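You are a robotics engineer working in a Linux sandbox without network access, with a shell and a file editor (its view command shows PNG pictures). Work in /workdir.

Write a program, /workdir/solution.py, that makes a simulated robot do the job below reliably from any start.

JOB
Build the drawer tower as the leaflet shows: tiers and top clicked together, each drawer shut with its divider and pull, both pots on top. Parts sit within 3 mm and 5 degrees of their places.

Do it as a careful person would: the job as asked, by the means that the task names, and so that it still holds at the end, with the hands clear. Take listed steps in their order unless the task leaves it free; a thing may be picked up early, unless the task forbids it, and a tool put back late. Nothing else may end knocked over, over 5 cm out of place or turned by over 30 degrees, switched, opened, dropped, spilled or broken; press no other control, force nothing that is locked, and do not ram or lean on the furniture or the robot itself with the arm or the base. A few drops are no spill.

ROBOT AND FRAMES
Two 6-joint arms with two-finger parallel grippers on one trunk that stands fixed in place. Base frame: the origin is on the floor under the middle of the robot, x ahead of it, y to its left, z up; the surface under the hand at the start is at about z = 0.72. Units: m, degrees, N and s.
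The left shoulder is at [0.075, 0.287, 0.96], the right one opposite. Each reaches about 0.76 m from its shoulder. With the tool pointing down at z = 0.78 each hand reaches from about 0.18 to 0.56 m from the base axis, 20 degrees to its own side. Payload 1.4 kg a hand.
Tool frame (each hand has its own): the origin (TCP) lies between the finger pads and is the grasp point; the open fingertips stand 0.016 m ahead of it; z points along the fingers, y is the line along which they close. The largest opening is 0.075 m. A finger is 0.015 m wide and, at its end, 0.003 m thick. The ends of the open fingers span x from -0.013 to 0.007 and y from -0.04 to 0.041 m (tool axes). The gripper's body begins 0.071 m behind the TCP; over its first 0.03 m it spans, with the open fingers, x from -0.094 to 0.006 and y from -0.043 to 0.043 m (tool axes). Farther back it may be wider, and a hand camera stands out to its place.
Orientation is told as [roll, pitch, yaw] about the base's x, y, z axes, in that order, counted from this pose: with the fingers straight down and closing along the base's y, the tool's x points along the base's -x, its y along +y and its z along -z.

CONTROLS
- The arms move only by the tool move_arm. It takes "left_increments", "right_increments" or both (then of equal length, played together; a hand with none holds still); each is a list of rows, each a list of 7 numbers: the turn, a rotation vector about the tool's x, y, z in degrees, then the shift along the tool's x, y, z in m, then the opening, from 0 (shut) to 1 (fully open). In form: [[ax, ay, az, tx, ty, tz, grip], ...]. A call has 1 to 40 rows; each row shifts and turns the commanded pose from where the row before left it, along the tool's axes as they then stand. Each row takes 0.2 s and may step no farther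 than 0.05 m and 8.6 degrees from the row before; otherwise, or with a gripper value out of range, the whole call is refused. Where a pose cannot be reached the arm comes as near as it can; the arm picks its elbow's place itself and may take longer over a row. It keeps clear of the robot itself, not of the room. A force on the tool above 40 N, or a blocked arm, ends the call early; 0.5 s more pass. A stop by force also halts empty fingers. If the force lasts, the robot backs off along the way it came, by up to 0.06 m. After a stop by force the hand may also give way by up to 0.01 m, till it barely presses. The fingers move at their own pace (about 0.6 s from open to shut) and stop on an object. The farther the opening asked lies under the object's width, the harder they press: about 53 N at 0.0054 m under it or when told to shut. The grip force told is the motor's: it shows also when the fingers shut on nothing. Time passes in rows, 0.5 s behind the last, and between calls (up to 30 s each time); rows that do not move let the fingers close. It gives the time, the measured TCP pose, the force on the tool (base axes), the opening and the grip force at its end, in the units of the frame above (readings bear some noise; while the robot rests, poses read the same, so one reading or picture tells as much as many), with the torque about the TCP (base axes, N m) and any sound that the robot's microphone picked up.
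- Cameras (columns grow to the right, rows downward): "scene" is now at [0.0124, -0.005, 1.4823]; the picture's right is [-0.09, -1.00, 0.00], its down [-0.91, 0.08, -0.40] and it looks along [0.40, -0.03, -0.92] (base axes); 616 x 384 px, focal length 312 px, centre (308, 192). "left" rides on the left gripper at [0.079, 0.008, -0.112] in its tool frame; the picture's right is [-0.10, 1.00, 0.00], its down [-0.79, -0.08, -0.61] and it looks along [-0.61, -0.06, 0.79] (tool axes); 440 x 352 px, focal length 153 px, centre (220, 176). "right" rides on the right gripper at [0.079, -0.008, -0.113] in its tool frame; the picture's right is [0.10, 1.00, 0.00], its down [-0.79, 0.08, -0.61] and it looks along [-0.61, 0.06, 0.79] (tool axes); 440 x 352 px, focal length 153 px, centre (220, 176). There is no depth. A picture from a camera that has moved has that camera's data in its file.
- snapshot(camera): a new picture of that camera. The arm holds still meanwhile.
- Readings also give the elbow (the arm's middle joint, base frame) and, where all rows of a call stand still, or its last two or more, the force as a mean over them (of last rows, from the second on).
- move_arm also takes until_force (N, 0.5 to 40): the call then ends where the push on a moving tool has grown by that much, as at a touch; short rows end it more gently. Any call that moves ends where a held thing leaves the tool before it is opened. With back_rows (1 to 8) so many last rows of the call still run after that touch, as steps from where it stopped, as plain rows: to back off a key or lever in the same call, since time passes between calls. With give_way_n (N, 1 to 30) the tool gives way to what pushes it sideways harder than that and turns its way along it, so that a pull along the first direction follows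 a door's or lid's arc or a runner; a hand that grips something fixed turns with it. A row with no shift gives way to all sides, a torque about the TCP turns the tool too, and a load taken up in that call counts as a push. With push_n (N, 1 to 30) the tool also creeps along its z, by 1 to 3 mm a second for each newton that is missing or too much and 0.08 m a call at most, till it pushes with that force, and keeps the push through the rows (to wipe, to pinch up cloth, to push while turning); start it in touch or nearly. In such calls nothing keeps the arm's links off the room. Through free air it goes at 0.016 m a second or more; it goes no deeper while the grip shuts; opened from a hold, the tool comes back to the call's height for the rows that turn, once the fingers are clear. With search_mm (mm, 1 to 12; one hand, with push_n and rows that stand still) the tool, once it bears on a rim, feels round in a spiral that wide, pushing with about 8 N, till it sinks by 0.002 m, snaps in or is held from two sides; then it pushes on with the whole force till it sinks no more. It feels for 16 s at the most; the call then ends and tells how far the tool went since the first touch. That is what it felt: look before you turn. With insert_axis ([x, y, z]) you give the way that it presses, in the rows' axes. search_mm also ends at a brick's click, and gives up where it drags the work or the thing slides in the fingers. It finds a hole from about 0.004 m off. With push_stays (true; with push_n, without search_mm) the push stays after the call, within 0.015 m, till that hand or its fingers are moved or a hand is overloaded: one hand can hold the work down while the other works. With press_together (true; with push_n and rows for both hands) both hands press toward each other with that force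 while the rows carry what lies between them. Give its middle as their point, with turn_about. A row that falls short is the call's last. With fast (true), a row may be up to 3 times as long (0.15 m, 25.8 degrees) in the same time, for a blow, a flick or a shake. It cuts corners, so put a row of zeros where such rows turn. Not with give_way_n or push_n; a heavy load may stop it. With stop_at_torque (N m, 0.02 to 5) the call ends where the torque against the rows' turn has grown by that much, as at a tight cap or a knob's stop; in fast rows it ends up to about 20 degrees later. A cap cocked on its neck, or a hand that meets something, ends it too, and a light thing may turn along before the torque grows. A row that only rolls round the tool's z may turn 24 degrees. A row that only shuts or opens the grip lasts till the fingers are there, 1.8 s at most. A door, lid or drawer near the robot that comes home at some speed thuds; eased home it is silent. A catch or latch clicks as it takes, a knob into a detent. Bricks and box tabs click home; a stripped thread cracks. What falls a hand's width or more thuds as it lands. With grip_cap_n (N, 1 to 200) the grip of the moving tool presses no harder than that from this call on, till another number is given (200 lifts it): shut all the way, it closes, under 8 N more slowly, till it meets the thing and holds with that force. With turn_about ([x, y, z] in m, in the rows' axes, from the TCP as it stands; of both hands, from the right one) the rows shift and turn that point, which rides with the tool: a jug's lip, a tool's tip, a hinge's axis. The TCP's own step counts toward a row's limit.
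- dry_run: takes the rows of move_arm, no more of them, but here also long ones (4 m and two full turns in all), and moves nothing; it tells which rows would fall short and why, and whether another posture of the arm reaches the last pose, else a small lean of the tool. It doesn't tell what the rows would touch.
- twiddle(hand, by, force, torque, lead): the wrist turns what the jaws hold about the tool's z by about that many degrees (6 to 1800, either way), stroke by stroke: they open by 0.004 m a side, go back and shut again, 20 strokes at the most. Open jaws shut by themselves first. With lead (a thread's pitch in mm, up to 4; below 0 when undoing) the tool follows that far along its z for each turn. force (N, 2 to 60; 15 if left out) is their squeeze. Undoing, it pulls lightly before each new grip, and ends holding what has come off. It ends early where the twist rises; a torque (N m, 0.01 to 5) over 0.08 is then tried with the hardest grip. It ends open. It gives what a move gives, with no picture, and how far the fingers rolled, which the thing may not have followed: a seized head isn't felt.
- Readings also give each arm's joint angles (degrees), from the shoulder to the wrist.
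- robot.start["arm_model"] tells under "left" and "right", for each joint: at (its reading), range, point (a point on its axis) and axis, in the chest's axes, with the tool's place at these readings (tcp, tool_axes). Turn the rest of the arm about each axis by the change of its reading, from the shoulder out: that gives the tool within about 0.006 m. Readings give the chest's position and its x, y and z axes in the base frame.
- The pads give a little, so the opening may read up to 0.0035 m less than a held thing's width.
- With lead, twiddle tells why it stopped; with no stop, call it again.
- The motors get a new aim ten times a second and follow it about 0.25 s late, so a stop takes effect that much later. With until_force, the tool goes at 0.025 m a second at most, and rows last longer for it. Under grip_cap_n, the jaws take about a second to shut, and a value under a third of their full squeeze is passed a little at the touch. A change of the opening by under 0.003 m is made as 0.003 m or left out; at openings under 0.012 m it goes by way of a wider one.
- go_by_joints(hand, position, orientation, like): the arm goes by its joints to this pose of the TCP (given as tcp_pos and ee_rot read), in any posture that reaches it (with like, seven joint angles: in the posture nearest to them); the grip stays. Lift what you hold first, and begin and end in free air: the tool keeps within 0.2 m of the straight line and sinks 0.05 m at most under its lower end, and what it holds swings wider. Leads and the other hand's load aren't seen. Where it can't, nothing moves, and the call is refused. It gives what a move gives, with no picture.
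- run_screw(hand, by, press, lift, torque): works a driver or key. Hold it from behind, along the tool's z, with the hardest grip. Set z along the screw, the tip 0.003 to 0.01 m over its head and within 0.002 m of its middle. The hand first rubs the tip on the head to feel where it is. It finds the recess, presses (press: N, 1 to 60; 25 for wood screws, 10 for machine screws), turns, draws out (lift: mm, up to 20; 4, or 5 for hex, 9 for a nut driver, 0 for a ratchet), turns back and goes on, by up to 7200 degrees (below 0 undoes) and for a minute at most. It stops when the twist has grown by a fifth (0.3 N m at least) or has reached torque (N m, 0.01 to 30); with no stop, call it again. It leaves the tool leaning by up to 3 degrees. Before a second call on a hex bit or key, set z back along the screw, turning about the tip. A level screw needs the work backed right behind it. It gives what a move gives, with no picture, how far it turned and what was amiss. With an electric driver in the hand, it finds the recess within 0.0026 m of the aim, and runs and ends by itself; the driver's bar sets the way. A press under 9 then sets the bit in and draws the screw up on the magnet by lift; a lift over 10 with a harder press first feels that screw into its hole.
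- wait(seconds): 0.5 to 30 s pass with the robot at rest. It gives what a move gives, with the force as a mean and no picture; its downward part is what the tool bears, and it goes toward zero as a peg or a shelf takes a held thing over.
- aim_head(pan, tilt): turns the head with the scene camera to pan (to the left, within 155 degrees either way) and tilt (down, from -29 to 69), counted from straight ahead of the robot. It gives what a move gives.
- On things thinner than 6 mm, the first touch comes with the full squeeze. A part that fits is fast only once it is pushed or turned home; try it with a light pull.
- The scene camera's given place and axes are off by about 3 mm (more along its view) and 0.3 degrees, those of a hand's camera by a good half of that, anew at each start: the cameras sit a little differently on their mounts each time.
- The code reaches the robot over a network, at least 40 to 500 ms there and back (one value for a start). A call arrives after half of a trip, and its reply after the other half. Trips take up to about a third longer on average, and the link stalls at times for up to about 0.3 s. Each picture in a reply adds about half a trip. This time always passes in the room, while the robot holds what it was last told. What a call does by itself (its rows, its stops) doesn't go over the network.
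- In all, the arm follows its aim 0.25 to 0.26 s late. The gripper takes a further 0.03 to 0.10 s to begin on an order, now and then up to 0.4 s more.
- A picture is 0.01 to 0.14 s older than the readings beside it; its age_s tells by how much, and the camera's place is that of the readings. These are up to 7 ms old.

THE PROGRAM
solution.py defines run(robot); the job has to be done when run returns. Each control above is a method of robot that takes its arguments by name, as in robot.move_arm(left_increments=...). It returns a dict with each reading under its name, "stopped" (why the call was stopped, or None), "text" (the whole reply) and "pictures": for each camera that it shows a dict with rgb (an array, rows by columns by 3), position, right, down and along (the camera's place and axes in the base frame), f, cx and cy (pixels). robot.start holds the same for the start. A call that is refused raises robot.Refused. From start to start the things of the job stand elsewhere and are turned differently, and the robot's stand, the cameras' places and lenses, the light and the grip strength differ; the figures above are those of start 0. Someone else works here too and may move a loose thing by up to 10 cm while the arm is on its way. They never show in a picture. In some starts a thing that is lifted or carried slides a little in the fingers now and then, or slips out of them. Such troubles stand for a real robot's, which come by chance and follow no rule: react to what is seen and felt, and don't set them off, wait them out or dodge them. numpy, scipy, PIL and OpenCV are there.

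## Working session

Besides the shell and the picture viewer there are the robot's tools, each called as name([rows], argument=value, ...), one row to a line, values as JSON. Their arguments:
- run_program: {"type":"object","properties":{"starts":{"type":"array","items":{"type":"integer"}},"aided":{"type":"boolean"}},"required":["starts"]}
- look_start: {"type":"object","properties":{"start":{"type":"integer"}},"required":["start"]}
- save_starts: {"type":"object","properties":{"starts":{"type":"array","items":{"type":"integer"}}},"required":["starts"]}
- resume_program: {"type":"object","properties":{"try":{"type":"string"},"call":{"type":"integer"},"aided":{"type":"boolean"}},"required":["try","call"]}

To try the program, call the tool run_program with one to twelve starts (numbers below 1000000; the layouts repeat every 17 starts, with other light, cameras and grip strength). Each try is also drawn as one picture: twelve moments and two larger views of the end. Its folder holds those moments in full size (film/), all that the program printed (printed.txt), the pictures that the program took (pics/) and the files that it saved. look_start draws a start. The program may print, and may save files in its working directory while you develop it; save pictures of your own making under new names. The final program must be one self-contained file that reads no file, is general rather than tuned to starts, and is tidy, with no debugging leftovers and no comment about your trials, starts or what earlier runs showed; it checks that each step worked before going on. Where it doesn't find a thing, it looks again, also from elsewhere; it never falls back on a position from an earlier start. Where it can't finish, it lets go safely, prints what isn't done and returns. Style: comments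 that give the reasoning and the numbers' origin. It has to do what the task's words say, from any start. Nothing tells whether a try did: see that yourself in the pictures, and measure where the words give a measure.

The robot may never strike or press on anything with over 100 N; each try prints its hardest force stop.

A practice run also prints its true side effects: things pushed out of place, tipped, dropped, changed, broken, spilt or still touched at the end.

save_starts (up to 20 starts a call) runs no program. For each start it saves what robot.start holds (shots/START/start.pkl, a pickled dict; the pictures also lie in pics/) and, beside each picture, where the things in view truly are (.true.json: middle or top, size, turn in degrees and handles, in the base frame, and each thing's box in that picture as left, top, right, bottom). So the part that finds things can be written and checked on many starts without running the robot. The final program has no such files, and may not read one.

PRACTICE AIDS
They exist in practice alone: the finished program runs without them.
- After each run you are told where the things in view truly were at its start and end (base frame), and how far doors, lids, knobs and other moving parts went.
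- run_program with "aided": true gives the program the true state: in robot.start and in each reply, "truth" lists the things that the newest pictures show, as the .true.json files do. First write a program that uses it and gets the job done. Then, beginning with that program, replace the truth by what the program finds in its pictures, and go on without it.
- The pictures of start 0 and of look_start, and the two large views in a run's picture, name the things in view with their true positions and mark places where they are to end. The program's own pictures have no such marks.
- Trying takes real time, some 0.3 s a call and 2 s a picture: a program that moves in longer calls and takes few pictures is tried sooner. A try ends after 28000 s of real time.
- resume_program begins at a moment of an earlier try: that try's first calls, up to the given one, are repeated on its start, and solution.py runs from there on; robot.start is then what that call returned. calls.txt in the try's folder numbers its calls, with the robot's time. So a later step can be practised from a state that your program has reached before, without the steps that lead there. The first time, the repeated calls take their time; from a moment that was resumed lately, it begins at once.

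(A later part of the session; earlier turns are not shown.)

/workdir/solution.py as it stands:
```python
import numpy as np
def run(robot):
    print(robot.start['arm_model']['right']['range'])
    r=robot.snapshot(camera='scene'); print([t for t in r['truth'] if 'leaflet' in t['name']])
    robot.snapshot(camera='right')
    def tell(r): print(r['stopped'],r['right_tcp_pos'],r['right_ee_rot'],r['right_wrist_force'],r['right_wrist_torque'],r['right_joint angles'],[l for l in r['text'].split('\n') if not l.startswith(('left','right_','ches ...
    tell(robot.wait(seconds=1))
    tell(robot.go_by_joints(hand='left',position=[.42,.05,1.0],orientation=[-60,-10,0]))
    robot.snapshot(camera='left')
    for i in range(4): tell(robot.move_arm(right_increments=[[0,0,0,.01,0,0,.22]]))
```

resume_program(try="073_start604", call=372, aided=true)

```text
start 604: the program ran to its end; ended at 614 s after 9 calls; force stops 1, the hardest at 40 N; side effects: none; picture: runs/077_start604/film.png
truly, at the start (base frame, m): drawer tier middle [0.596, 0.001, 0.751], turned -107.0 degrees; drawer pull middle [0.32, -0.155, 0.736], turned -6.0 degrees; small drawer middle [0.375, 0.2, 0.743], turned -94.0 degrees; drawer divider middle [0.585, -0.28, 0.741], turned -90.0 degrees; drawer pull middle [0.298, -0.25, 0.736], turned 124.0 degrees; small drawer middle [0.403, -0.066, 0.743], turned -89.0 degrees; drawer divider middle [0.533, -0.28, 0.741], turned -90.0 degrees; drawer divider middle [0.481, -0.28, 0.741], turned -90.0 degrees; drawer pull middle [0.345, -0.283, 0.736], turned 105.0 degrees; small drawer middle [0.405, 0.395, 0.743], turned -138.0 degrees; pen cup middle [0.434, -0.178, 0.756], turned -3.0 degrees; clip pot middle [0.456, 0.073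, 0.743], turned -111.0 degrees; drawer tier middle [0.569, 0.362, 0.751], turned -88.0 degrees; drawer tier middle [0.52, 0.186, 0.751], turned 82.0 degrees; top tray middle [0.545, -0.14, 0.736], turned -94.0 degrees; work board middle [0.46, 0.02, 0.727], turned -90.0 degrees
truly, at the end (base frame, m): drawer tier middle [0.372, -0.025, 0.751], turned -45.0 degrees; drawer pull middle [0.323, -0.072, 0.757], turned -45.0 degrees; small drawer middle [0.37, -0.027, 0.75], turned -45.0 degrees; drawer divider middle [0.379, -0.018, 0.84], turned 135.0 degrees; drawer pull middle [0.325, -0.073, 0.802], turned -45.0 degrees; small drawer middle [0.371, -0.026, 0.795], turned -45.0 degrees; drawer pull middle [0.325, -0.072, 0.846], turned -45.0 degrees; small drawer middle [0.371, -0.026, 0.839], turned -45.0 degrees; pen cup middle [0.434, -0.178, 0.756], turned -3.0 degrees; clip pot middle [0.456, 0.073, 0.743], turned -111.0 degrees; drawer tier middle [0.372, -0.025, 0.795], turned -45.0 degrees; drawer tier middle [0.372, -0.025, 0.839], turned -45.0 degrees; top tray middle [0.545, -0.14, 0.736], turned -94.0 degrees; work board middle [0.46, 0.02, 0.727], turned -90.0 degrees; drawer tower leaflet middle [0.785, 0.046, 0.853], turned -89.0 degrees
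[[-148.0, 173.0], [-88.0, 118.0], [0.0, 0.0], [2.0, 175.0], [-88.0, 88.0], [2.0, 178.0], [-118.0, 118.0]]
[{'name': 'drawer tower leaflet', 'centre': [0.785, 0.046, 0.853], 'size': [0.42, 0.193, 0.265], 'yaw': -89.0, 'tilt': 0, 'foot_top_z': [0.72, 0.985]}]
stopped (right hand): the force on the tool passed its limit at 40 N (the readings are from after the stop); the commanded pose is now the measured one [0.578, -0.1748, 0.8652] [2.6, -15.5, -2.5] [10.1, 2.7, 0.8] [0.02, -0.04, -0.05] [12.9, 65.2, 0.0, 30.0, 69.2, 91.5, 14.8] ['stops so far: 1, the hardest at 40 N', 'stopped (right hand): the force on the tool passed its limit at 40 N (the readings are from after the stop); the commanded pose is now the measured one']
None [0.5686, -0.1772, 0.8643] [2.0, -13.2, -2.4] [3.2, 1.6, -0.3] [0.0, 0.04, -0.02] [12.8, 65.5, 0.0, 29.5, 71.8, 91.6, 14.8] ['stops so far: 1, the hardest at 40 N']
None [0.5544, -0.1777, 0.8577] [1.6, -11.9, -2.2] [14.3, 2.7, -0.3] [-0.04, 0.09, 0.07] [13.1, 60.3, 0.0, 40.9, 66.9, 91.6, 14.9] ["right joints allow a turn about the tool's z of: [100.0, -130.0]", 'stops so far: 1, the hardest at 40 N']
None [0.5524, -0.1766, 0.8671] [2.3, -14.1, -2.4] [9.8, 2.4, 1.1] [-0.03, 0.07, 0.03] [13.3, 55.5, 0.0, 47.9, 62.4, 91.6, 15.2] ["right joints allow a turn about the tool's z of: [100.0, -130.0]", 'stops so far: 1, the hardest at 40 N']
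None [0.543, -0.1756, 0.8621] [2.3, -13.8, -2.4] [10.3, 0.7, 1.1] [-0.01, 0.08, 0.03] [13.6, 52.7, 0.0, 54.2, 59.1, 91.6, 15.6] ["right joints allow a turn about the tool's z of: [100.0, -140.0]", 'stops so far: 1, the hardest at 40 N']
None [0.5313, -0.1763, 0.8566] [2.2, -13.3, -2.4] [8.4, 2.4, 0.9] [0.01, 0.12, -0.01] [13.9, 49.9, 0.0, 60.6, 56.1, 91.6, 15.8] ["right joints allow a turn about the tool's z of: [100.0, -140.0]", 'stops so far: 1, the hardest at 40 N']
```

```bash
cd /workdir && cp sol_073.py solution.py && ls && ls runs/077_start604/pics && wc -l solution.py
```

```text
__pycache__
a1.py
a2.py
bel.py
build.py
c1.pkl
c1.py
c2.py
cl.py
core.py
core_old.py
corner.py
dev.py
drop.py
drop2.py
drop3.py
dv.py
dv_old.py
e1.py
e2.py
e3.py
e4.py
e5.py
e6.pkl
e6.py
e7.py
e8.py
ed.py
fp.py
full.py
g1.pkl
g1.py
g2.py
g3.py
geo.py
jam.py
kin.py
lay.py
ld.py
lg.sh
lk.py
ls.sh
md.sh
mk.sh
mt.py
pics
r1.py
r1_38_226.pkl
r1_38_228.pkl
r1_38_229.pkl
r1_38_230.pkl
r1_38_232.pkl
r1_38_233.pkl
r2.py
r3.py
r4.py
r5.py
r6.py
r7.py
r8.py
raw.py
rp.py
rt.py
runs
sc.py
sd.py
shots
sm.sh
so.py
sol_042.py
sol_057.py
sol_062.py
sol_067.py
sol_073.py
solution.py
src
src_040
src_041
src_046
src_052
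src_056
src_059
src_062
src_067
start0
t1.py
t10.py
t11.py
t12.py
t13.py
t14.py
t15.py
t16.py
t17.py
t18.py
t19.py
t2.py
t20.py
t21.py
t22.py
t23.py
t24.out
t24.py
t24_a.out
t25.py
t26.py
t27.py
t28.py
t29.pkl
t29.py
t3.py
t30.py
t31.py
t32.py
t4.py
t5.py
t6.py
t7.py
t8.py
t8_0.pkl
t8_1.pkl
t9.py
uj.py
v
vw.py
wedge.py
x1.py
x2.py
xl.py
zz.py
415_scene.json
415_scene.png
416_right.json
416_right.png
419_left.json
419_left.png
2532 solution.py
```

```bash
cd /workdir && cat src/60_planner.py
```

```text
# ---------------------------------------------------------------------------------------------
# Planning: grasps, free places and routes. Options are ranked by costs that add up. A cost of 1 is
# one mild drawback, such as a tool that leans by 35 degrees or a joint 8 degrees from its limit.
# ---------------------------------------------------------------------------------------------

TIP = 0.016  # from the TCP to the fingertips
X, Y, Z = np.eye(3)
SIGHT = unit(np.array([-0.079, 0, 0.112]))  # from a hand's camera to its TCP
LEANS = np.radians([0, 15, -15, 30, -30, 42, -42])
# How far the pads may be tipped and twisted against a part where no square grasp is in reach.
SKEWS = np.radians([(0, 0), (0, 14), (0, -14), (14, 0), (-14, 0), (0, 26), (0, -26), (24, 0), (-24, 0), (33, 0), (-33, 0)])
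FINGER_SKIN = {side: FINGERS[side].skin(5 * MM) for side in (-1, 1)}
WRIST_SKIN = np.vstack([circle(0.06 * np.cos(a), -0.166 + 0.06 * np.sin(a), 18, x=-0.044)  # a ball round its two last axes
                        for a in np.radians([-20, 0, 20, 40])])
BODY_SKIN = np.vstack([PALM.skin(20 * MM), STALK.skin(15 * MM), WRIST_SKIN])
# Shifts and leans with which a hand may rise from either end of a route, the plainest first.
WAYS_UP = sorted(itertools.product([0 * Z, *circle(0.025, 0, 8), *circle(0.06, 0, 8), *circle(0.12, 0, 8)],
                                   np.radians([0, 12, 24, 36])),
                 key=lambda way: np.linalg.norm(way[0]) + 0.15 * way[1])

# A grasp tells the tool's pose in the part's frame, and how much deeper the fingertips then feel for the ground.
Grasp = namedtuple('Grasp', 'pose width opening cost feel', defaults=[0.0])
Move = namedtuple('Move', 'arm grasp goal skew')


def gripper_skin(opening):
    return np.vstack([FINGER_SKIN[side] + Y * side * opening / 2 for side in (-1, 1)] + [BODY_SKIN])


def admits(shape, grasp, along):
    """Whether the gripper keeps off the part, open, and also nearly shut and 2 mm off along the pads."""
    nearly_shut = carry(grasp.pose, gripper_skin(grasp.width + 2 * MM))
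    return shape.distance(carry(grasp.pose, gripper_skin(grasp.opening))).min() > 1.9 * MM \
        and all(shape.distance(nearly_shut + error * MM * along).min() > 0.5 * MM for error in (-2, 2))


def pinches(shape, top, along, width, depth, spots=(0,), leans=LEANS, gaps=(8,), cost=0.0, feel=0.0):
    """Grasps from above (sizes in mm) of a wall that runs through the point top. The tool may lean
    only within the wall's plane, or the pads would not lie flat."""
    grasps = []
    for spot, lean, gap, x in itertools.product(spots, leans, gaps, (along, -along)):
        R = turn(lean * np.cross(x, Z)) @ np.c_[x, np.cross(x, Z), -Z]
        tool = pose((top + spot * along - (depth - 6 * np.sin(abs(lean))) * Z) * MM - TIP * R[:, 2], R)
        shallow = max(0, 0.57 + (R @ SIGHT)[2]) / 0.2  # a camera that hangs low sees a seat edge on
        penalty = cost + (lean / (35 * DEG)) ** 2 + shallow ** 2 + (max(gaps) - gap) / 4
        grasps.append(Grasp(tool, width * MM, (width + 2 * gap) * MM, penalty, feel * MM))
    return [grasp for grasp in grasps if admits(shape, grasp, along)]


def all_round(shape, middle, closing, width, beyond):
    """Grasps of a fallen part from any side, the fingertips so far beyond a middle (sizes in mm).
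    The nearer one is to a grasp from above, the better the part can be stood up with it."""
    grasps = []
    for angle, y in itertools.product(np.arange(0, 360, 10) * DEG, (closing, -closing)):
        z = turn(angle * closing) @ np.roll(closing, 1)
        tool = pose((middle + beyond * z) * MM - TIP * z, np.c_[np.cross(y, z), y, z])
        grasps.append(Grasp(tool, width * MM, (width + 14) * MM, 2 + np.arccos(-z[2]) / (10 * DEG)))
    return [grasp for grasp in grasps if admits(shape, grasp, grasp.pose[:3, 0])]


def flat_pinches():
    """Grasps of a divider that lies flat: across its long edges, and best near one end, with the
    fingers' broad side outward. That leaves room for the other hand."""
    grasps, spots = [], ((32, 6), (38, 7), (8, 20), (-8, 20))
    for (spot, cost), end, face, lean, short in itertools.product(spots, (1, -1), (1, -1), LEANS[:3], (2, 6)):
        R = turn(lean * Z) @ np.c_[-end * X, end * face * Z, face * Y]
        tool = pose(np.array([end * spot, -face * short, 15]) * MM - TIP * R[:, 2], R)
        grasps.append(Grasp(tool, 30 * MM, 42 * MM, cost + short / 4 + abs(lean) / (10 * DEG), (short + 5) * MM))
    return grasps


def set_down(shape, grasp):
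    """How a part is let go, counted from standing. If the hand would have to lean too far to stand it
    up, it is let go tipped and falls onto its base or a side; with a finger under it, it is laid flat."""
    lean = np.arccos(np.clip(-grasp.pose[2, 2], -1, 1))
    if lean < 46 * DEG:
        return np.eye(4)
    R = turn((lean - 35 * DEG * (not grasp.feel)) * unit(np.cross(Z, grasp.pose[:3, 2])))
    return pose(np.r_[-R[:2] @ shape.middle, -(shape.outline @ R[2]).min()], R)


def skewed(grasp, skew):
    """A grasp with the pads tipped or twisted against the part's faces; the squeeze takes the part along."""
    (tip, twist), pad = skew, carry(grasp.pose, 0.6 * TIP * Z)
    return grasp._replace(pose=turned_about(pad, tip * grasp.pose[:3, 0] + twist * Z) @ grasp.pose,
                          opening=min(grasp.opening + 0.015 * abs(tip) + 0.02 * abs(twist), FULL_OPENING))


def all_grasps():
    """A part may slide in the fingers, so they take it as deep as it allows. The tray's walls are
    only 12 mm high inside, so there the fingertips go on till they touch its floor."""
    sides = (-1, 1)
    return {
        TIER: [g for s in sides for g in pinches(TIER, (s * 47.5, 0, 44), Y, 9, 25, (-12, 5, 22), gaps=(8, 5))]
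        + pinches(TIER, (0, 59.75, 44), X, 4.5, 22, (-10, 10), gaps=(8, 5), cost=0.5),
        TRAY: [g for s in sides for g in pinches(TRAY, (s * 50.5, 0, 21), Y, 3, 10, (s * 8, s * 24), gaps=(7, 5), feel=3.5)
               + pinches(TRAY, (0, s * 60.5, 21), X, 3, 10, (s * 16, s * 24), gaps=(7, 5), cost=0.3, feel=3.5)],
        DRAWER: pinches(DRAWER, (0, -57.9, 35), X, 3, 11, (-19, 19), gaps=(7, 5), cost=1)
        + pinches(DRAWER, (0, -57.9, 35), X, 3, 20, (-22, 22), gaps=(7, 5))
        + pinches(DRAWER, (0, 57.9, 35), X, 3, 20, (-8, 8), gaps=(7, 5))
        + [g for s in sides for g in pinches(DRAWER, (s * 40.9, 0, 35), Y, 3, 16, (-10, -24, 32), gaps=(7, 5))],
        PULL: pinches(PULL, (0, 0, 19), X, 24, 15, gaps=(7, 5)) + pinches(PULL, (0, -8.5, 19), Y, 16, 15, gaps=(7, 5))
        + pinches(PULL, (0, 7, 19), Y, 30, 15, gaps=(7, 5)),
        DIVIDER: pinches(DIVIDER, (0, 0, 30), X, 3, 13, (-8, 0, 8), gaps=(7,)),
        POT: [g for along in (X, Y) for g in pinches(POT, (0, 0, 34), along, 40, 18, gaps=(8, 5))],
        CUP: [g for angle in np.arange(0, 180, 22.5) * DEG
              for g in pinches(CUP, (0, 0, 60), turn(angle * Z) @ X, 44, 24, gaps=(8, 5))],
    }


def edge_pinches(shape, height, spots):
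    """Grasps of a box that stands on edge: across its height, over a wall at these spots and their mirror images."""
    return [grasp for (x, y), side in itertools.product(spots, (1, -1))
            for grasp in all_round(shape, (side * x, y, height / 2), Z, height, 16)]


def fallen_grasps():
    """A tray that leans on something has its back covered, but its walls can be taken aslant."""
    return {
        TIER: edge_pinches(TIER, 44, [(47.5, 5), (25, 59.75)])
        + [g for s in (1, -1) for g in all_round(TIER, (s * 47.5, -62, 27), X, 9, 16)],
        DRAWER: edge_pinches(DRAWER, 35, [(40.9, -35), (40.9, 35), (25, -57.9), (25, 57.9)]),
        TRAY: edge_pinches(TRAY, 21, [(50.5, -55), (50.5, 0), (50.5, 55), (25, -60.5), (25, 60.5)])
        + [g for s in (1, -1) for g in pinches(TRAY, (s * 50.5, 0, 21), Y, 3, 8, (-25, 0, 25), LEANS[1:], (5,), cost=14)
           + pinches(TRAY, (0, s * 60.5, 21), X, 3, 8, (-20, 0, 20), LEANS[1:], (5,), cost=14)],
        PULL: all_round(PULL, (0, 0, 9.75), Y, 24, 6) + all_round(PULL, (0, -8.5, 9.75), X, 16, 3),
        DIVIDER: flat_pinches(),
        POT: all_round(POT, (0, 0, 17), X, 40, 4) + all_round(POT, (0, 0, 17), Y, 40, 4),
        CUP: all_round(CUP, (0, 0, 30), X, 44, 8),
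    }


def clearance(points, obstacles, enough=0.03):
    """The least distance of some points from the obstacles and the board, if it is less than enough."""
    least = min(enough, points[:, 2].min() - BOARD_TOP)
    for solid, T, _ in obstacles:
        local = carry(inverse(T), points)
        local = local[((local > solid.low - enough) & (local < solid.high + enough)).all(1)]
        if len(local):
            least = min(least, solid.distance(local).min())
    return least


def crowding(T, grasp, stages, obstacles):
    """Inf if the gripper would touch something at any stage of holding a part at pose T; else a small
    cost. It may be open at all stages but those that tilt the part."""
    points = [carry(stage @ T @ grasp.pose, gripper_skin(opening)) for stage in stages
              for opening in (grasp.width, grasp.opening) if opening == grasp.width or tilt_of(stage) < DEG]
    room = clearance(np.vstack(points), obstacles)
    return max(0.0, 1 - room / (6 * MM)) if room > 1.5 * MM else np.inf


def posture_cost(arm, tools):
    """Inf out of reach; grows near the joints' limits and the trunk, as the elbow straightens (at 14
    degrees), and near postures that have just led to a setback."""
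    angles, margin = arm.hand.solve(tools)
    room, elbow = arm.hand.trunk_room(angles), angles[:, 2]
    cost = (np.maximum([1.8 - margin / (10 * DEG), 1.5 - room / 0.012, 2.75 - elbow / (20 * DEG)], 0) ** 2).sum(0)
    cost += sum(1.5 * np.exp(-((angles - other) ** 2).sum(1) / (30 * DEG) ** 2) for other in arm.shunned)
    return np.where((margin > 5 * DEG) & (room > 1 * MM) & (elbow > 27 * DEG), cost, np.inf)


def skid(arm, tool):
    """How far the soft arm lets the fingertips skid aside for each mm that it aims below what they touch."""
    angles = arm.hand.solve([tool])[0][0]
    motion = arm.chain.forward(angles)[1][:3] @ arm.give(angles, 1, carry(tool, TIP * Z))
    return motion / motion[2]


def rising(height):
    """The stages of a way straight up. A stage is a motion, in base axes, away from where a part stands."""
    return [pose(Z * height * share) for share in (0, 1 / 3, 2 / 3, 1)]


def on_board(thing):
    """A part that has fallen beside the board is planned for as if it lay as high as the others."""
    return lifted(thing.pose, max(0, BOARD_TOP - carry(thing.pose, thing.shape.outline)[:, 2].min()))


def taking(thing):
    return rising(thing.shape.high[2] / 2 + 0.02)


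def above(thing, tool, gap):
    """The tool's pose, lifted until the fingertips are that far above the part."""
    top = carry(thing.pose, thing.shape.outline)[:, 2].max()
    return lifted(tool, top + gap - carry(tool, TIP * Z)[2])


def short_of(thing, tool, gap):
    """Where the way into a grasp begins: over a part that stands, and back along the fingers from one that is tilted."""
    return above(thing, tool, gap) if tilt_of(thing.pose) < 8 * DEG else tool @ pose(-(0.025 + gap) * Z)


PLAIN_LIFT = rising(0.04)


def grasp_costs(arm, poses, grasps, stages):
    """For each pose of a part and each grasp: the cost of the worst stage."""
    tools = (np.asarray(poses)[:, None] @ np.array([grasp.pose for grasp in grasps])).reshape(-1, 4, 4)
    costs = np.full(len(tools), np.inf)
    wrists = tools[:, :3, 3] - 0.2 * tools[:, :3, 2]
    near = np.flatnonzero(np.linalg.norm(wrists - arm.chain.points[0], axis=1) < 0.6)
    costs[near] = 0
    for stage in stages:
        if len(near):
            costs[near] = np.maximum(costs[near], posture_cost(arm, stage @ tools[near]))
            near = near[np.isfinite(costs[near])]
    return costs.reshape(len(poses), -1) + [grasp.cost / 2 for grasp in grasps]


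class Planner:
    def __init__(self, bench):
        self.bench, self.grasps, self.fallen_grasps = bench, all_grasps(), fallen_grasps()

    def holds(self, thing, T, grasps, stages, obstacles=None):
        """The costs of all the ways to hold a part at pose T, by (arm, index of the grasp)."""
        obstacles = obstacles or self.bench.obstacles([thing])
        crowded = functools.cache(lambda index: crowding(T, grasps[index], stages, obstacles))
        costs = {(arm, index): cost + crowded(index) for arm in self.bench.arms
                 for index, cost in enumerate(grasp_costs(arm, [T], grasps, stages)[0]) if np.isfinite(cost)}
        return {way: cost for way, cost in costs.items() if np.isfinite(cost)}

    def room_map(self, besides, reserved=()):
        """Returns a function that tells how far points on the board are from all that stands there."""
        corner, cell = np.array([0.0, -0.8]), 4 * MM
        free = np.ones((200, 400), np.uint8)
        for solid, T, _ in [*self.bench.obstacles(besides), *reserved]:
            if solid is not PLATE:
                outline = (carry(T, np.vstack(solid.lumps))[:, :2] - corner) / cell
                cv2.fillConvexPoly(free, cv2.convexHull(outline[:, ::-1].round().astype(np.int32)), 0)
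        room = cv2.distanceTransform(free, cv2.DIST_L2, 5) * cell
        return lambda points: lookup(room, (points[..., 1::-1] - corner[::-1]) / cell)

    def free_poses(self, thing, reserved=(), pitch=0.025):
        """Poses on the board where the part would stand clear of everything, with a cost for tight ones."""
        shape, board = thing.shape, self.bench.board
        half = (shape.high - shape.low)[:2] / 2
        footprint = np.array([(x, y, 0) for x in np.linspace(-1, 1, 7) for y in np.linspace(-1, 1, 7)]) * np.r_[half, 0]
        spots = itertools.product(*(np.arange(-size, size, pitch) for size in BOARD_HALF))
        turns = np.arange(16) * 22.5 * DEG
        poses = np.array([board @ upright(x, y, 0) for x, y in spots])[:, None] @ [upright(0, 0, 0, a) for a in turns]
        poses = poses.reshape(-1, 4, 4)
        points = footprint @ poses[:, :3, :3].swapaxes(1, 2) + poses[:, None, :3, 3]
        room = self.room_map([thing], reserved)(points).min(1)
        # It may overhang a little, but not stand where the plate hides it.
        good = (room > 0.012) & (self.bench.off_board(points).max(1) < 0.25 * half.min()) & (poses[:, 0, 3] > 0.235)
        return poses[good], np.maximum(1 - room[good] / 0.03, 0)

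    def grasps_of(self, thing):
        """If the part is held, the grasp as it now is comes first."""
        held = [arm.grasp._replace(pose=inverse(thing.local)) for arm in self.bench.arms if arm.held is thing]
        return held + self.grasps[thing.shape] + self.fallen_grasps[thing.shape] * bool(thing.fallen)

    def approaches(self, thing):
        """The part's grasps at each skew. A big part that was twisted would sweep its neighbours aside."""
        for skew in SKEWS:
            if thing.shape in (PULL, POT) or not skew[1]:
                yield skew, [skewed(grasp, skew) for grasp in self.grasps_of(thing)]

    def ways_to_take(self, thing, obstacles=None):
        """The costs of the ways to get hold of a part, and the least skew that allows any."""
        for arm in self.bench.arms:
            if arm.held is thing:
                return {(arm, 0): 0.0}, SKEWS[0]
        for skew, grasps in self.approaches(thing):
            ways = self.holds(thing, on_board(thing), grasps, taking(thing), obstacles)
            if thing.fallen:
                ways = {(arm, index): cost for (arm, index), cost in ways.items()
                        if arm.hand.solve([short_of(thing, thing.pose @ grasps[index].pose, 0.02)])[1][0] > 2 * DEG}
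            if ways:
                return ways, skew
        return {}, SKEWS[0]

    def in_the_way(self, thing, staying):
        """One of the fewest loose neighbours without which the part could be taken, or None."""
        movable = [other for other in self.bench.loose() if other is not thing and other not in staying
                   and other.shape is not DIVIDER and distances(other.pose, thing.pose) < 0.35]
        options, obstacles, T = [], self.bench.obstacles([thing, *movable]), on_board(thing)
        for skew, grasps in self.approaches(thing):
            for (_, index), cost in self.holds(thing, T, grasps, taking(thing), obstacles).items():
                met = [other for other in movable if np.isinf(crowding(T, grasps[index], taking(thing), [other.solid]))]
                options.append((cost + 4 * len(met) + 6 * np.linalg.norm(skew), met))
        met = min(options, key=first_of, default=(0, []))[1]
        return max(met, key=lambda other: len(self.ways_to_take(other)[0]), default=None)

    def plan(self, thing, goals, tower, reserved=()):
        """The next move toward one of the goals, each a pose with its stages: straight there, or else to
        a free place where a better grasp can be had. Without goals, just to a free place, from which
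        it can be taken again once the tower stands."""
        grasps = self.grasps_of(thing)
        starts, skew = self.ways_to_take(thing)
        ends = {}
        for goal, stages in goals:
            for (arm, index), cost in self.holds(thing, goal, grasps, stages).items():
                if thing.shape is PULL:  # it rides 2.5 mm on the wall before it drops, with 2 mm to spare along it
                    cost += min((skid(arm, goal @ grasps[index].pose) @ goal[:3, 0] / 0.4) ** 2, 4)
                if cost < ends.get((arm, index), (np.inf,))[0]:
                    ends[arm, index] = cost, goal
        best = min(((starts[way] + 2 * cost, Move(way[0], grasps[way[1]], goal, skew))
                    for way, (cost, goal) in ends.items() if way in starts), key=first_of, default=(np.inf, None))
        detour = 20 if thing.shape is DIVIDER else 3  # out of its holder, a divider only just stands
        least = detour + 2 * min((cost for cost, _ in ends.values()), default=0)
        if not starts or (goals and not ends) or best[0] < least + min(starts.values()):
            return best[1]

        poses, costs = self.free_poses(thing, [tower, *reserved])
        if not len(poses):
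            return best[1]
        costs = costs + 2 * np.linalg.norm(poses[:, :3, 3] - thing.pose[:3, 3], axis=1)
        nearest = np.min([np.linalg.norm(poses[:, :2, 3] - arm.chain.points[0, :2], axis=1) for arm in self.bench.arms], 0)
        costs += 10 * np.maximum(nearest - 0.38, 0)
        chosen = np.random.default_rng(0).permutation(len(poses))[:500]
        poses, costs = poses[chosen], costs[chosen]
        laid = [grasp._replace(pose=set_down(thing.shape, grasp) @ grasp.pose) for grasp in grasps]

        def leg(ways):
            cheapest = sorted(ways, key=ways.get)[:14]
            return cheapest, np.hstack([ways[arm, index] + grasp_costs(arm, poses, [laid[index]], PLAIN_LIFT[::3])
                                        for arm, index in cheapest])

        def roomiest(T, ways, costs):
            least = np.inf, None
            for k in np.argsort(costs):
                if costs[k] < least[0]:
                    least = min(least, (costs[k] + crowding(T, laid[ways[k][1]], PLAIN_LIFT, obstacles), ways[k]), key=first_of)
            return least

        first, down = leg(starts)
        second, up = leg({way: 2 * cost for way, (cost, _) in ends.items()}) if goals else ([], np.zeros((len(poses), 1)))
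        obstacles = self.bench.obstacles([thing]) + [tower] * (not goals)
        bounds = detour + costs + down.min(1) + up.min(1)
        for i in np.argsort(bounds)[:200]:
            if bounds[i] < best[0]:
                cost, way = roomiest(poses[i], first, down[i])
                total = detour + costs[i] + cost + (roomiest(poses[i], second, up[i])[0] if goals and way else 0)
                if total < best[0]:
                    grasp = grasps[way[1]]
                    best = total, Move(way[0], grasp, poses[i] @ set_down(thing.shape, grasp), skew)
        return best[1]

    def meeting(self, giver):
        """How the other hand can take the divider over, with the pose in the air at which they meet; or None.
        With their narrow sides facing, the robot lets its hands come to 3 cm from each other."""
        taker = self.bench.other(giver)
        held, obstacles = self.grasps_of(giver.held)[0], self.bench.obstacles([giver.held])
        grasps = [grasp for grasp in self.grasps[DIVIDER] if grasp.pose[0, 0] * held.pose[0, 3] > 0.99 * abs(held.pose[0, 3])
                  and abs(grasp.pose[0, 3] - held.pose[0, 3]) > 0.03]
        if not grasps:
            return None
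        poses = [pose((x, y, z), turn(yaw * Z) @ turn(roll * X)) for x, y, z, yaw, roll in itertools.product(
            (0.3, 0.38), (-0.08, 0, 0.08), (0.9, 0.97), np.arange(24) * 15 * DEG, np.radians([-60, -45, -30, 30, 45, 60]))]
        costs = grasp_costs(giver, poses, [held], PLAIN_LIFT[:1]) + grasp_costs(taker, poses, grasps, PLAIN_LIFT[::3])
        for i, k in zip(*np.unravel_index(np.argsort(costs, None), costs.shape)):
            grippers = (carry(poses[i] @ grasp.pose, gripper_skin(grasp.opening)) for grasp in (held, grasps[k]))
            if np.isfinite(costs[i, k]) and all(clearance(points, obstacles) > 0.025 for points in grippers):
                return Move(taker, grasps[k], poses[i], SKEWS[0])
        return None

    def showing(self, arm):
        """A tool pose, well over the tower, that turns the face of the held divider to the head's camera."""
        choices = itertools.product((0.28, 0.34), (-0.1, 0, 0.1), np.radians([15, 30]), np.radians([90, -90]), LEANS)
        poses = np.array([pose((x, y, 0.94), turn(lean * Y) @ turn(yaw * Z) @ turn(pitch * Y))
                          for x, y, lean, yaw, pitch in choices])
        tools, sights = poses @ inverse(arm.held.local), unit(poses[:, :3, 3] - self.bench.head.pose[:3, 3])
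        return tools[np.argmin(posture_cost(arm, tools) + 3 * tools[:, 2, 2] - 3 * np.abs((sights * poses[:, :3, 1]).sum(1)))]

    def route(self, arm, goal):
        """Angles from where the arm is to the goal's angles, rising no higher than it must; or None."""
        points = gripper_skin(arm.reading('gripper_width'))
        if arm.held:
            points = np.vstack([points, carry(arm.held.local, arm.held.shape.outline)])
        riders = [thing for thing in self.bench.things if thing.rides_on(arm.hand)]
        obstacles = self.bench.obstacles(riders) + self.bench.other(arm).solids()
        ends = np.array([arm.hand.angles, goal])
        tools = arm.hand.poses(ends)
        room = np.array([clearance(carry(T, points), obstacles) for T in tools])
        trunk_room = arm.hand.trunk_room(ends)

        def clear(a, b, widening):
            """Next to its ends a route can't have more room than they have; from there it widens to 2 cm."""
            steps = np.linspace(a, b, int(np.abs(b - a).max() / (2 * DEG)) + 2)
            for T, gap in zip(arm.hand.poses(steps), arm.hand.trunk_room(steps)):
                gained = widening * distances(tools, T) - 2 * MM
                if gap < min(0.012, *(trunk_room + gained)) \
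                        or clearance(carry(T, points), obstacles) < min(0.02, *(room + gained)):
                    return False
            return True

        @functools.cache
        def way_up(k, height, widening):
            """Straight up from an end if that can be; else aslant, or leaning to reach farther."""
            T = lifted(tools[k], max(0, height - tools[k][2, 3]))
            across = np.cross(unit(np.r_[T[:2, 3] - arm.chain.points[0, :2], 0]), Z)
            angles, margin = arm.hand.solve([moved(T, np.r_[shift, lean * across]) for shift, lean in WAYS_UP], ends[k])
            return next((up for up in angles[(margin > 2 * DEG) & (angles[:, 2] > 24 * DEG)][:20]
                         if clear(ends[k], up, widening)), None)

        # Loose parts may have been moved, so all but short ways lead over the tallest of them.
        low = min(T[2, 3] for T in tools)
        if np.linalg.norm((tools[0] - tools[1])[:2, 3]) > 0.04:
            low = max(low, *(T[2, 3] - carry(T, points)[:, 2].min() + BOARD_TOP + CUP.high[2] + 0.02 for T in tools))
        middle = arm.hand.solve([pose((0.32, arm.chain.points[0, 1] * 0.7, 0.99), FINGERS_DOWN)])[0][0]
        for widening, via, height in itertools.product((0.1, 0), ([], [middle]), np.arange(low, max(1.03, low + 0.01), 0.03)):
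            path = [way_up(0, height, widening), *via, way_up(1, height, widening)]
            if all(angles is not None for angles in path) and all(clear(a, b, widening) for a, b in zip(path, path[1:])):
                path = [ends[0], *path, goal]
                return [b for a, b in zip(path, path[1:]) if np.abs(b - a).max() > 1e-3] or [goal]
        return None

    def viewpoints(self, arm, target, distance, face=None):
        """Angles, with their costs, from which the hand's camera sees a point well from above, and
        a face with this normal not edge on."""
        sight = unit(turn(14 * DEG * Y) @ arm.mount[:3, 2])  # a little beyond the fingertips
        tools = []
        for yaw, lean, pitch in itertools.product(np.arange(0, 360, 30) * DEG, (0, 20 * DEG), (0, 20 * DEG, 35 * DEG)):
            outward = unit(np.r_[target[:2] - arm.chain.points[0, :2], 0])
            R = turn(pitch * np.cross(outward, Z)) @ turn(yaw * Z) @ FINGERS_DOWN @ turn(lean * Y)
            tools.append(pose(target - R @ (sight * distance + arm.mount[:3, 3]), R))
        tools = np.array(tools)
        sights = tools[:, :3, :3] @ sight
        costs = posture_cost(arm, tools) + 3 * (1 + sights[:, 2])
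        if face is not None:
            costs += 10 * np.maximum(0.45 - np.abs(sights @ face), 0)
        points, obstacles = gripper_skin(arm.opening), self.bench.obstacles()
        order = [i for i in np.argsort(costs) if np.isfinite(costs[i]) and clearance(carry(tools[i], points), obstacles) > 0.02]
        return [(costs[i], angles) for i, angles in zip(order, arm.hand.solve(tools[order])[0])] if order else []
```

```bash
cd /workdir && cat src/40_arm.py
```

```text
# ---------------------------------------------------------------------------------------------
# The arms. "Angles" are those of the links, which differ from what the motors read.
# ---------------------------------------------------------------------------------------------

JOINTS = [0, 1, 3, 4, 5, 6]  # of the seven readings, the third belongs to no joint
FINGERS_DOWN = np.diag([-1.0, 1.0, -1.0])
FULL_OPENING = 0.075
# Measured in free air: how far friction keeps each motor behind its aim, the play between motor and
# link to either side (only the unloaded first joint shows it), the trunk's lean, and how far each
# joint gives per metre that the gripper's weight has of leverage on it.
LAG = np.array([0.16, 0.33, 0.25, 0.2, 0.22, 0.25]) * DEG
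PLAY = np.array([0.13, 0, 0, 0, 0, 0]) * DEG
LEAN = np.array([0, -1.1 * DEG, 0])
SAG = np.array([0, 0.7, 1.5, 5, 10, 10]) * DEG
STIFFNESS = np.array([75, 75, 75, 11.5, 11.5, 11.5])  # N m a radian, from pressing on the board
GRIPPER_WEIGHT_AT = np.array([-0.03, 0, -0.11])
UNEXPLAINED = np.array([0.07, 0.04, 0.06, 0.1, 0.1, 0.15]) * DEG  # what that model leaves, anew after a move
# The gripper as the robot sees it when it keeps clear of itself; this and trunk_gaps are fitted to dry_run.
KEPT_OFF = Solid([box(-89, 7, -65, 65, -130, -41), box(-45, 8, -48, 48, -41, 16), box(0, 93, -19, 19, -139, -109)]).skin(0.02)


def trunk_gaps(tools):
    """How far each tool pose is from where the robot stops short of its plate or of an arm's foot."""
    x, y, z = (KEPT_OFF @ tools[:, :3, :3].swapaxes(1, 2) + tools[:, None, :3, 3]).T
    plate = np.max([x - 0.16, np.abs(y) - 0.435, 0.782 - z, z - 0.863], 0)
    foot = np.maximum(np.hypot(x - 0.06, np.abs(y) - 0.3) - 0.062, 0.8 - z)
    return np.minimum(plate, foot).min(0)


class Chain:
    """The arm's kinematics, for many sets of angles at once."""

    def __init__(self, start, side):
        model = start['arm_model'][side]
        chest = pose(start['chest position'], np.array(start['chest axes']).T)
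        self.zero, self.limits = np.radians(model['at'])[JOINTS], np.radians(model['range'])[JOINTS]
        self.points = carry(chest, np.array(model['point'])[JOINTS])
        self.axes = unit(np.array(model['axis'])[JOINTS] @ chest[:3, :3].T)
        self.tool = chest @ pose(model['tcp'], squared_up(np.array(model['tool_axes']).T))
        self.twists = np.array([np.r_[np.c_[skew(axis), np.cross(point, axis)], [np.zeros(4)]]
                                for axis, point in zip(self.axes, self.points)])

    def forward(self, angles):
        """The tool's poses, and their motion with each joint."""
        change = (angles - self.zero)[..., None, None]
        steps = np.eye(4) + np.sin(change) * self.twists + (1 - np.cos(change)) * (self.twists @ self.twists)
        for joint in range(1, 6):
            steps[..., joint, :, :] = steps[..., joint - 1, :, :] @ steps[..., joint, :, :]
        T = steps[..., 5, :, :] @ self.tool
        axes = (steps[..., :3, :3] @ self.axes[:, :, None])[..., 0]
        points = (steps[..., :3, :3] @ self.points[:, :, None])[..., 0] + steps[..., :3, 3]
        return T, np.concatenate([np.cross(axes, T[..., None, :3, 3] - points), axes], -1).swapaxes(-1, -2)

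    def usual_angles(self, goals):
        """A start for solve: elbow up, the wrist straight, turned and rolled toward the goals."""
        wrist = goals[:, :3, 3] - 0.15 * goals[:, :3, 2] - self.points[0]
        home = self.tool[:3, 3] - self.points[0]
        angles = np.tile(np.radians([0, 30, 85, 60, 90, 0]), (len(goals), 1))
        angles[:, 0] = self.zero[0] + self.axes[0, 2] * (np.arctan2(wrist[:, 1], wrist[:, 0]) - np.arctan2(*home[1::-1]))
        T, jacobian = self.forward(angles)
        left = T[:, :3, :3].swapaxes(1, 2) @ goals[:, :3, :3]
        sense = (jacobian[:, 3:, 5] * T[:, :3, 2]).sum(1)
        angles[:, 5] = sense * np.arctan2(left[:, 1, 0] - left[:, 0, 1], left[:, 0, 0] + left[:, 1, 1])
        return angles

    def solve(self, goals, near=None):
        """The angles for each goal, and whether they meet it."""
        angles = self.usual_angles(goals) if near is None else np.ones((len(goals), 1)) * near
        unsolved = np.arange(len(goals))
        for _ in range(16):
            T, jacobian = self.forward(angles[unsolved])
            miss = np.c_[goals[unsolved, :3, 3] - T[:, :3, 3], turn_of(goals[unsolved, :3, :3] @ T[:, :3, :3].swapaxes(1, 2))]
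            across = jacobian.swapaxes(1, 2)
            step = np.linalg.solve(across @ jacobian + 1e-5 * np.eye(6), across @ miss[..., None])[..., 0]
            angles[unsolved] += step / np.maximum(np.abs(step).max(1, keepdims=True) / 0.5, 1)
            unsolved = unsolved[np.abs(miss).max(1) > 3e-5]
            if not len(unsolved):
                break
        angles[:, 5] = wrapped(angles[:, 5])
        return angles, ~np.isin(np.arange(len(goals)), unsolved)


class Hand(Frame):
    """Where the tool truly is. Its values: each joint's offset, sag and passing error, and the shift and
    turn of the arm's foot. The deviations are the spread among such arms, measured with their cameras."""

    def __init__(self, belief, chain, motors):
        deviations = np.r_[np.array([0.3, 1, 1, 3, 3, 3]) * DEG, np.array([0, 1.5, 2.5, 2, 3, 3]) * DEG, UNEXPLAINED,
                           spread((8, 5, 4), (0.4, 0.3, 0.3))]
        super().__init__(belief, np.eye(4), deviations)
        self.chain, self.motors, self.play = chain, motors, np.zeros(6)
        self.barred = []  # tool poses at which the robot stopped short of itself

    def leverage(self, angles):
        T, jacobian = self.chain.forward(angles)
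        arm = (T[..., :3, :3] @ GRIPPER_WEIGHT_AT)[..., None]
        return jacobian[..., 4, :] * arm[..., 0, :] - jacobian[..., 3, :] * arm[..., 1, :] - jacobian[..., 2, :]

    def misreading(self, angles):
        """By how much the links' angles exceed the motors', play aside."""
        offset, sag, passing, _ = self.belief.values[self.slot].reshape(4, 6)
        return offset + passing + (SAG + sag) * self.leverage(angles)

    def refresh(self):
        error, foot = self.belief.values[self.slot[18:]], self.chain.points[0]
        self.foot = pose(error[:3]) @ turned_about(foot, LEAN + error[3:])
        self.angles = self.motors + self.play + self.misreading(self.motors)
        T, jacobian = self.chain.forward(self.angles)
        self.pose = self.foot @ T
        self.jacobian = self.share_of(None)
        self.jacobian[:, self.slot] = np.c_[jacobian, jacobian * self.leverage(self.motors), jacobian, lever(T[:3, 3] - foot)]

    def advance(self, track):
        """Takes note of the motors' angles in the order in which they were passed."""
        travel = 0.0
        for motors in track:
            self.play = np.clip(self.play - (motors - self.motors), -PLAY, PLAY)
            travel += np.abs(motors - self.motors).max()
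            self.motors = motors
        kept, slot = np.exp(-travel / (8 * DEG)), self.slot[12:18]
        self.belief.mix(slot, kept * np.eye(len(self.belief.values))[slot], np.sqrt(1 - kept ** 2) * UNEXPLAINED)
        values = self.belief.values.copy()
        values[slot] *= kept
        self.belief.set(values)

    def unsettle(self):
        self.loosen(np.r_[np.zeros(12), 4 * UNEXPLAINED, np.zeros(6)])

    def poses(self, angles):
        return self.foot @ self.chain.forward(angles)[0]

    def solve(self, goals, near=None):
        """The angles for each goal, and how far the motors then stay inside their ranges (-1 out of reach)."""
        angles, met = self.chain.solve(inverse(self.foot) @ np.asarray(goals), near)
        motors, limits = angles - self.misreading(angles), self.chain.limits
        return angles, np.where(met, np.minimum(motors - limits[:, 0], limits[:, 1] - motors).min(1), -1)

    def trunk_room(self, angles):
        """The gaps to the trunk, up to 5 cm; less near poses where it has proved to be closer."""
        tools, room = self.chain.forward(angles - self.misreading(angles))[0], np.full(len(angles), 0.05)
        near = tools[:, 0, 3] < 0.36
        room[near] = np.minimum(trunk_gaps(tools[near]), 0.05)
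        for T in self.barred:
            apart = distances(tools, T) + 0.08 * np.linalg.norm(tools[:, :3, :3] - T[:3, :3], axis=(1, 2))
            room -= np.clip(trunk_gaps(T[None]) + 4 * MM, 4 * MM, 0.06) * np.clip(2 - apart / 0.04, 0, 1)
        return room


class Arm:
    """Moves one arm through given link angles, making up for friction and play."""

    def __init__(self, robot, belief, side):
        self.robot, self.side, self.reply = robot, side, robot.start
        self.chain = Chain(robot.start, side)
        self.hand = Hand(belief, self.chain, self.read_motors())
        self.mount = inverse(self.read_pose()) @ camera_pose(robot.start['pictures'][side])
        self.camera = Frame(belief, self.mount, spread((1.7, 1.7, 2.2), 0.2), self.hand)
        self.held, self.opening = None, FULL_OPENING
        # The aim is what the motors were last told, heading the way each last went (-1 to 1), and
        # droop what lies between aim and motors besides friction, as from a load.
        self.aim, self.heading, self.droop = self.hand.motors, np.zeros(6), np.zeros(6)
        self.in_step, self.snaps = True, 0
        self.bound_for, self.shunned = None, []  # the angles of its last errand, and of those that came to grief

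    def reading(self, name):
        return self.reply[self.side + '_' + name]

    def read_pose(self):
        R = Rotation.from_euler('xyz', self.reading('ee_rot'), degrees=True).as_matrix()
        return pose(self.reading('tcp_pos'), R @ FINGERS_DOWN)

    def read_motors(self):
        """The pose reads finer than the joint angles do, so these are worked out from it."""
        return self.chain.solve(self.read_pose()[None], np.radians(self.reading('joint angles'))[JOINTS])[0][0]

    def note(self, reply, track=()):
        self.reply = reply
        self.snaps += 'snap' in str(reply.get('heard'))
        self.hand.advance([*track, self.read_motors()])

    def solids(self):
        T, half = self.hand.pose, self.reading('gripper_width') / 2
        return [(PALM, T, None), (STALK, T, None)] + [(FINGERS[s], T @ pose((0, s * half, 0)), None) for s in (-1, 1)]

    def picture(self):
        reply = self.robot.snapshot(camera=self.side)
        picture = reply['pictures'][self.side]
        self.snaps += 'snap' in str(reply.get('heard'))
        tool = camera_pose(picture) @ inverse(self.mount)
        self.hand.advance(self.chain.solve(tool[None], self.hand.motors)[0])
        return picture

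    def aims_for(self, path, pace, extra):
        """The motors' aims for a path, cut into rows (which may turn by 8.6 degrees); also the heading at its end."""
        angles, heading, aims = self.hand.angles, self.heading, [self.aim]
        for target, more in zip(path, extra):
            heading = np.clip(heading + (target - angles) / (0.04 * DEG), -1, 1)
            aim = target - self.hand.misreading(target) + (PLAY + LAG) * heading + self.droop + more
            speeds = np.einsum('kij,j->ki', self.chain.forward(np.linspace(aims[-1], aim, 12))[1], aim - aims[-1])
            shift, turning = np.linalg.norm(speeds.reshape(-1, 2, 3), axis=2).max(0)
            count = int(max(shift / pace, max(turning, np.abs(aim - aims[-1]).max()) / (7.5 * DEG))) + 1
            aims += list(np.linspace(aims[-1], aim, count + 1)[1:])
            angles = target
        return aims[1:], heading

    def increments(self, aims):
        poses = self.chain.forward(np.array([self.aim, *aims]))[0]
        steps = [inverse(a) @ b for a, b in zip(poses, poses[1:])]
        return [np.r_[np.degrees(turn_of(T[:3, :3])), T[:3, 3], self.opening / FULL_OPENING].tolist() for T in steps]

    def follow(self, path, pace=0.04, free=True, extra=None, **options):
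        """Goes through a list of angles, pace metres a row at most. Tells whether all rows ran."""
        aims, heading = self.aims_for(path, pace, np.zeros((len(path), 6)) if extra is None else extra)
        for first in range(0, len(aims), 40):
            part = slice(first, first + 40)
            reply = self.robot.move_arm(**{self.side + '_increments': self.increments(aims[part])}, **options)
            if reply['stopped'] or 'out of reach' in reply['text']:
                self.note(reply)
                if "robot's body" in reply['text']:
                    self.hand.barred.append(self.read_pose())
                self.lose_step()
                return False
            self.note(reply, aims[part][:-2] if free else ())
            self.aim = aims[part][-1]
        self.heading = heading
        if free:
            behind = self.aim - self.hand.motors - LAG * heading - self.droop
            if (np.abs(self.chain.forward(self.aim)[1] @ behind) > spread(25, 5)).any():  # far more than friction explains
                self.lose_step()
                return False
            self.droop += 0.5 * np.clip(behind, -DEG, DEG)
        return True

    def give(self, angles, force, point):
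        """How far the joints give when the tool presses down with a force at a point. Aiming that much
        beyond the contact presses straight, where aiming lower would bend the soft wrist aside."""
        T, jacobian = self.chain.forward(angles)
        push = np.array([0, 0, -force])
        return jacobian.T @ np.r_[push, np.cross(point - (self.hand.foot @ T)[:3, 3], push)] / STIFFNESS

    def lose_step(self):
        """After a stop the commanded pose is known only roughly: about where the arm is."""
        self.aim, self.heading, self.droop, self.in_step = self.hand.motors, np.zeros(6), np.zeros(6), False

    def regain_step(self):
        """In free air: go_by_joints takes an absolute pose, which makes the commanded one known again."""
        if not self.in_step:
            self.aim = self.hand.motors
            T = self.chain.forward(self.aim)[0]
            angles = Rotation.from_matrix(T[:3, :3] @ FINGERS_DOWN).as_euler('xyz', degrees=True)
            with contextlib.suppress(self.robot.Refused):  # as at a joint's limit; it is tried again before the next way
                self.note(self.robot.go_by_joints(hand=self.side, position=T[:3, 3].tolist(), orientation=angles.tolist(),
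                                                  like=self.reading('joint angles')))
                self.in_step = True
            self.heading, self.droop = np.zeros(6), np.zeros(6)

    def line(self, *goals, spacing=0.01):
        """The angles for straight lines through these tool poses; None if out of reach."""
        poses = [self.hand.pose]
        for goal in goals:
            start = poses[-1]
            motion = motion_to(goal, start)
            count = int(max(np.linalg.norm(motion[:3]) / spacing, np.linalg.norm(motion[3:]) / (4 * DEG))) + 1
            poses += [moved(start, motion * (i + 1) / count) for i in range(count)]
        angles, margin = self.hand.solve(poses[1:], self.hand.angles)
        return list(angles) if margin.min() > 0 else None

    def grip(self, opening, **options):
        self.opening = opening
        rows = [[0, 0, 0, 0, 0, 0, opening / FULL_OPENING]]
        self.note(self.robot.move_arm(**{self.side + '_increments': rows}, **options))
        return self.reading('gripper_width')
```

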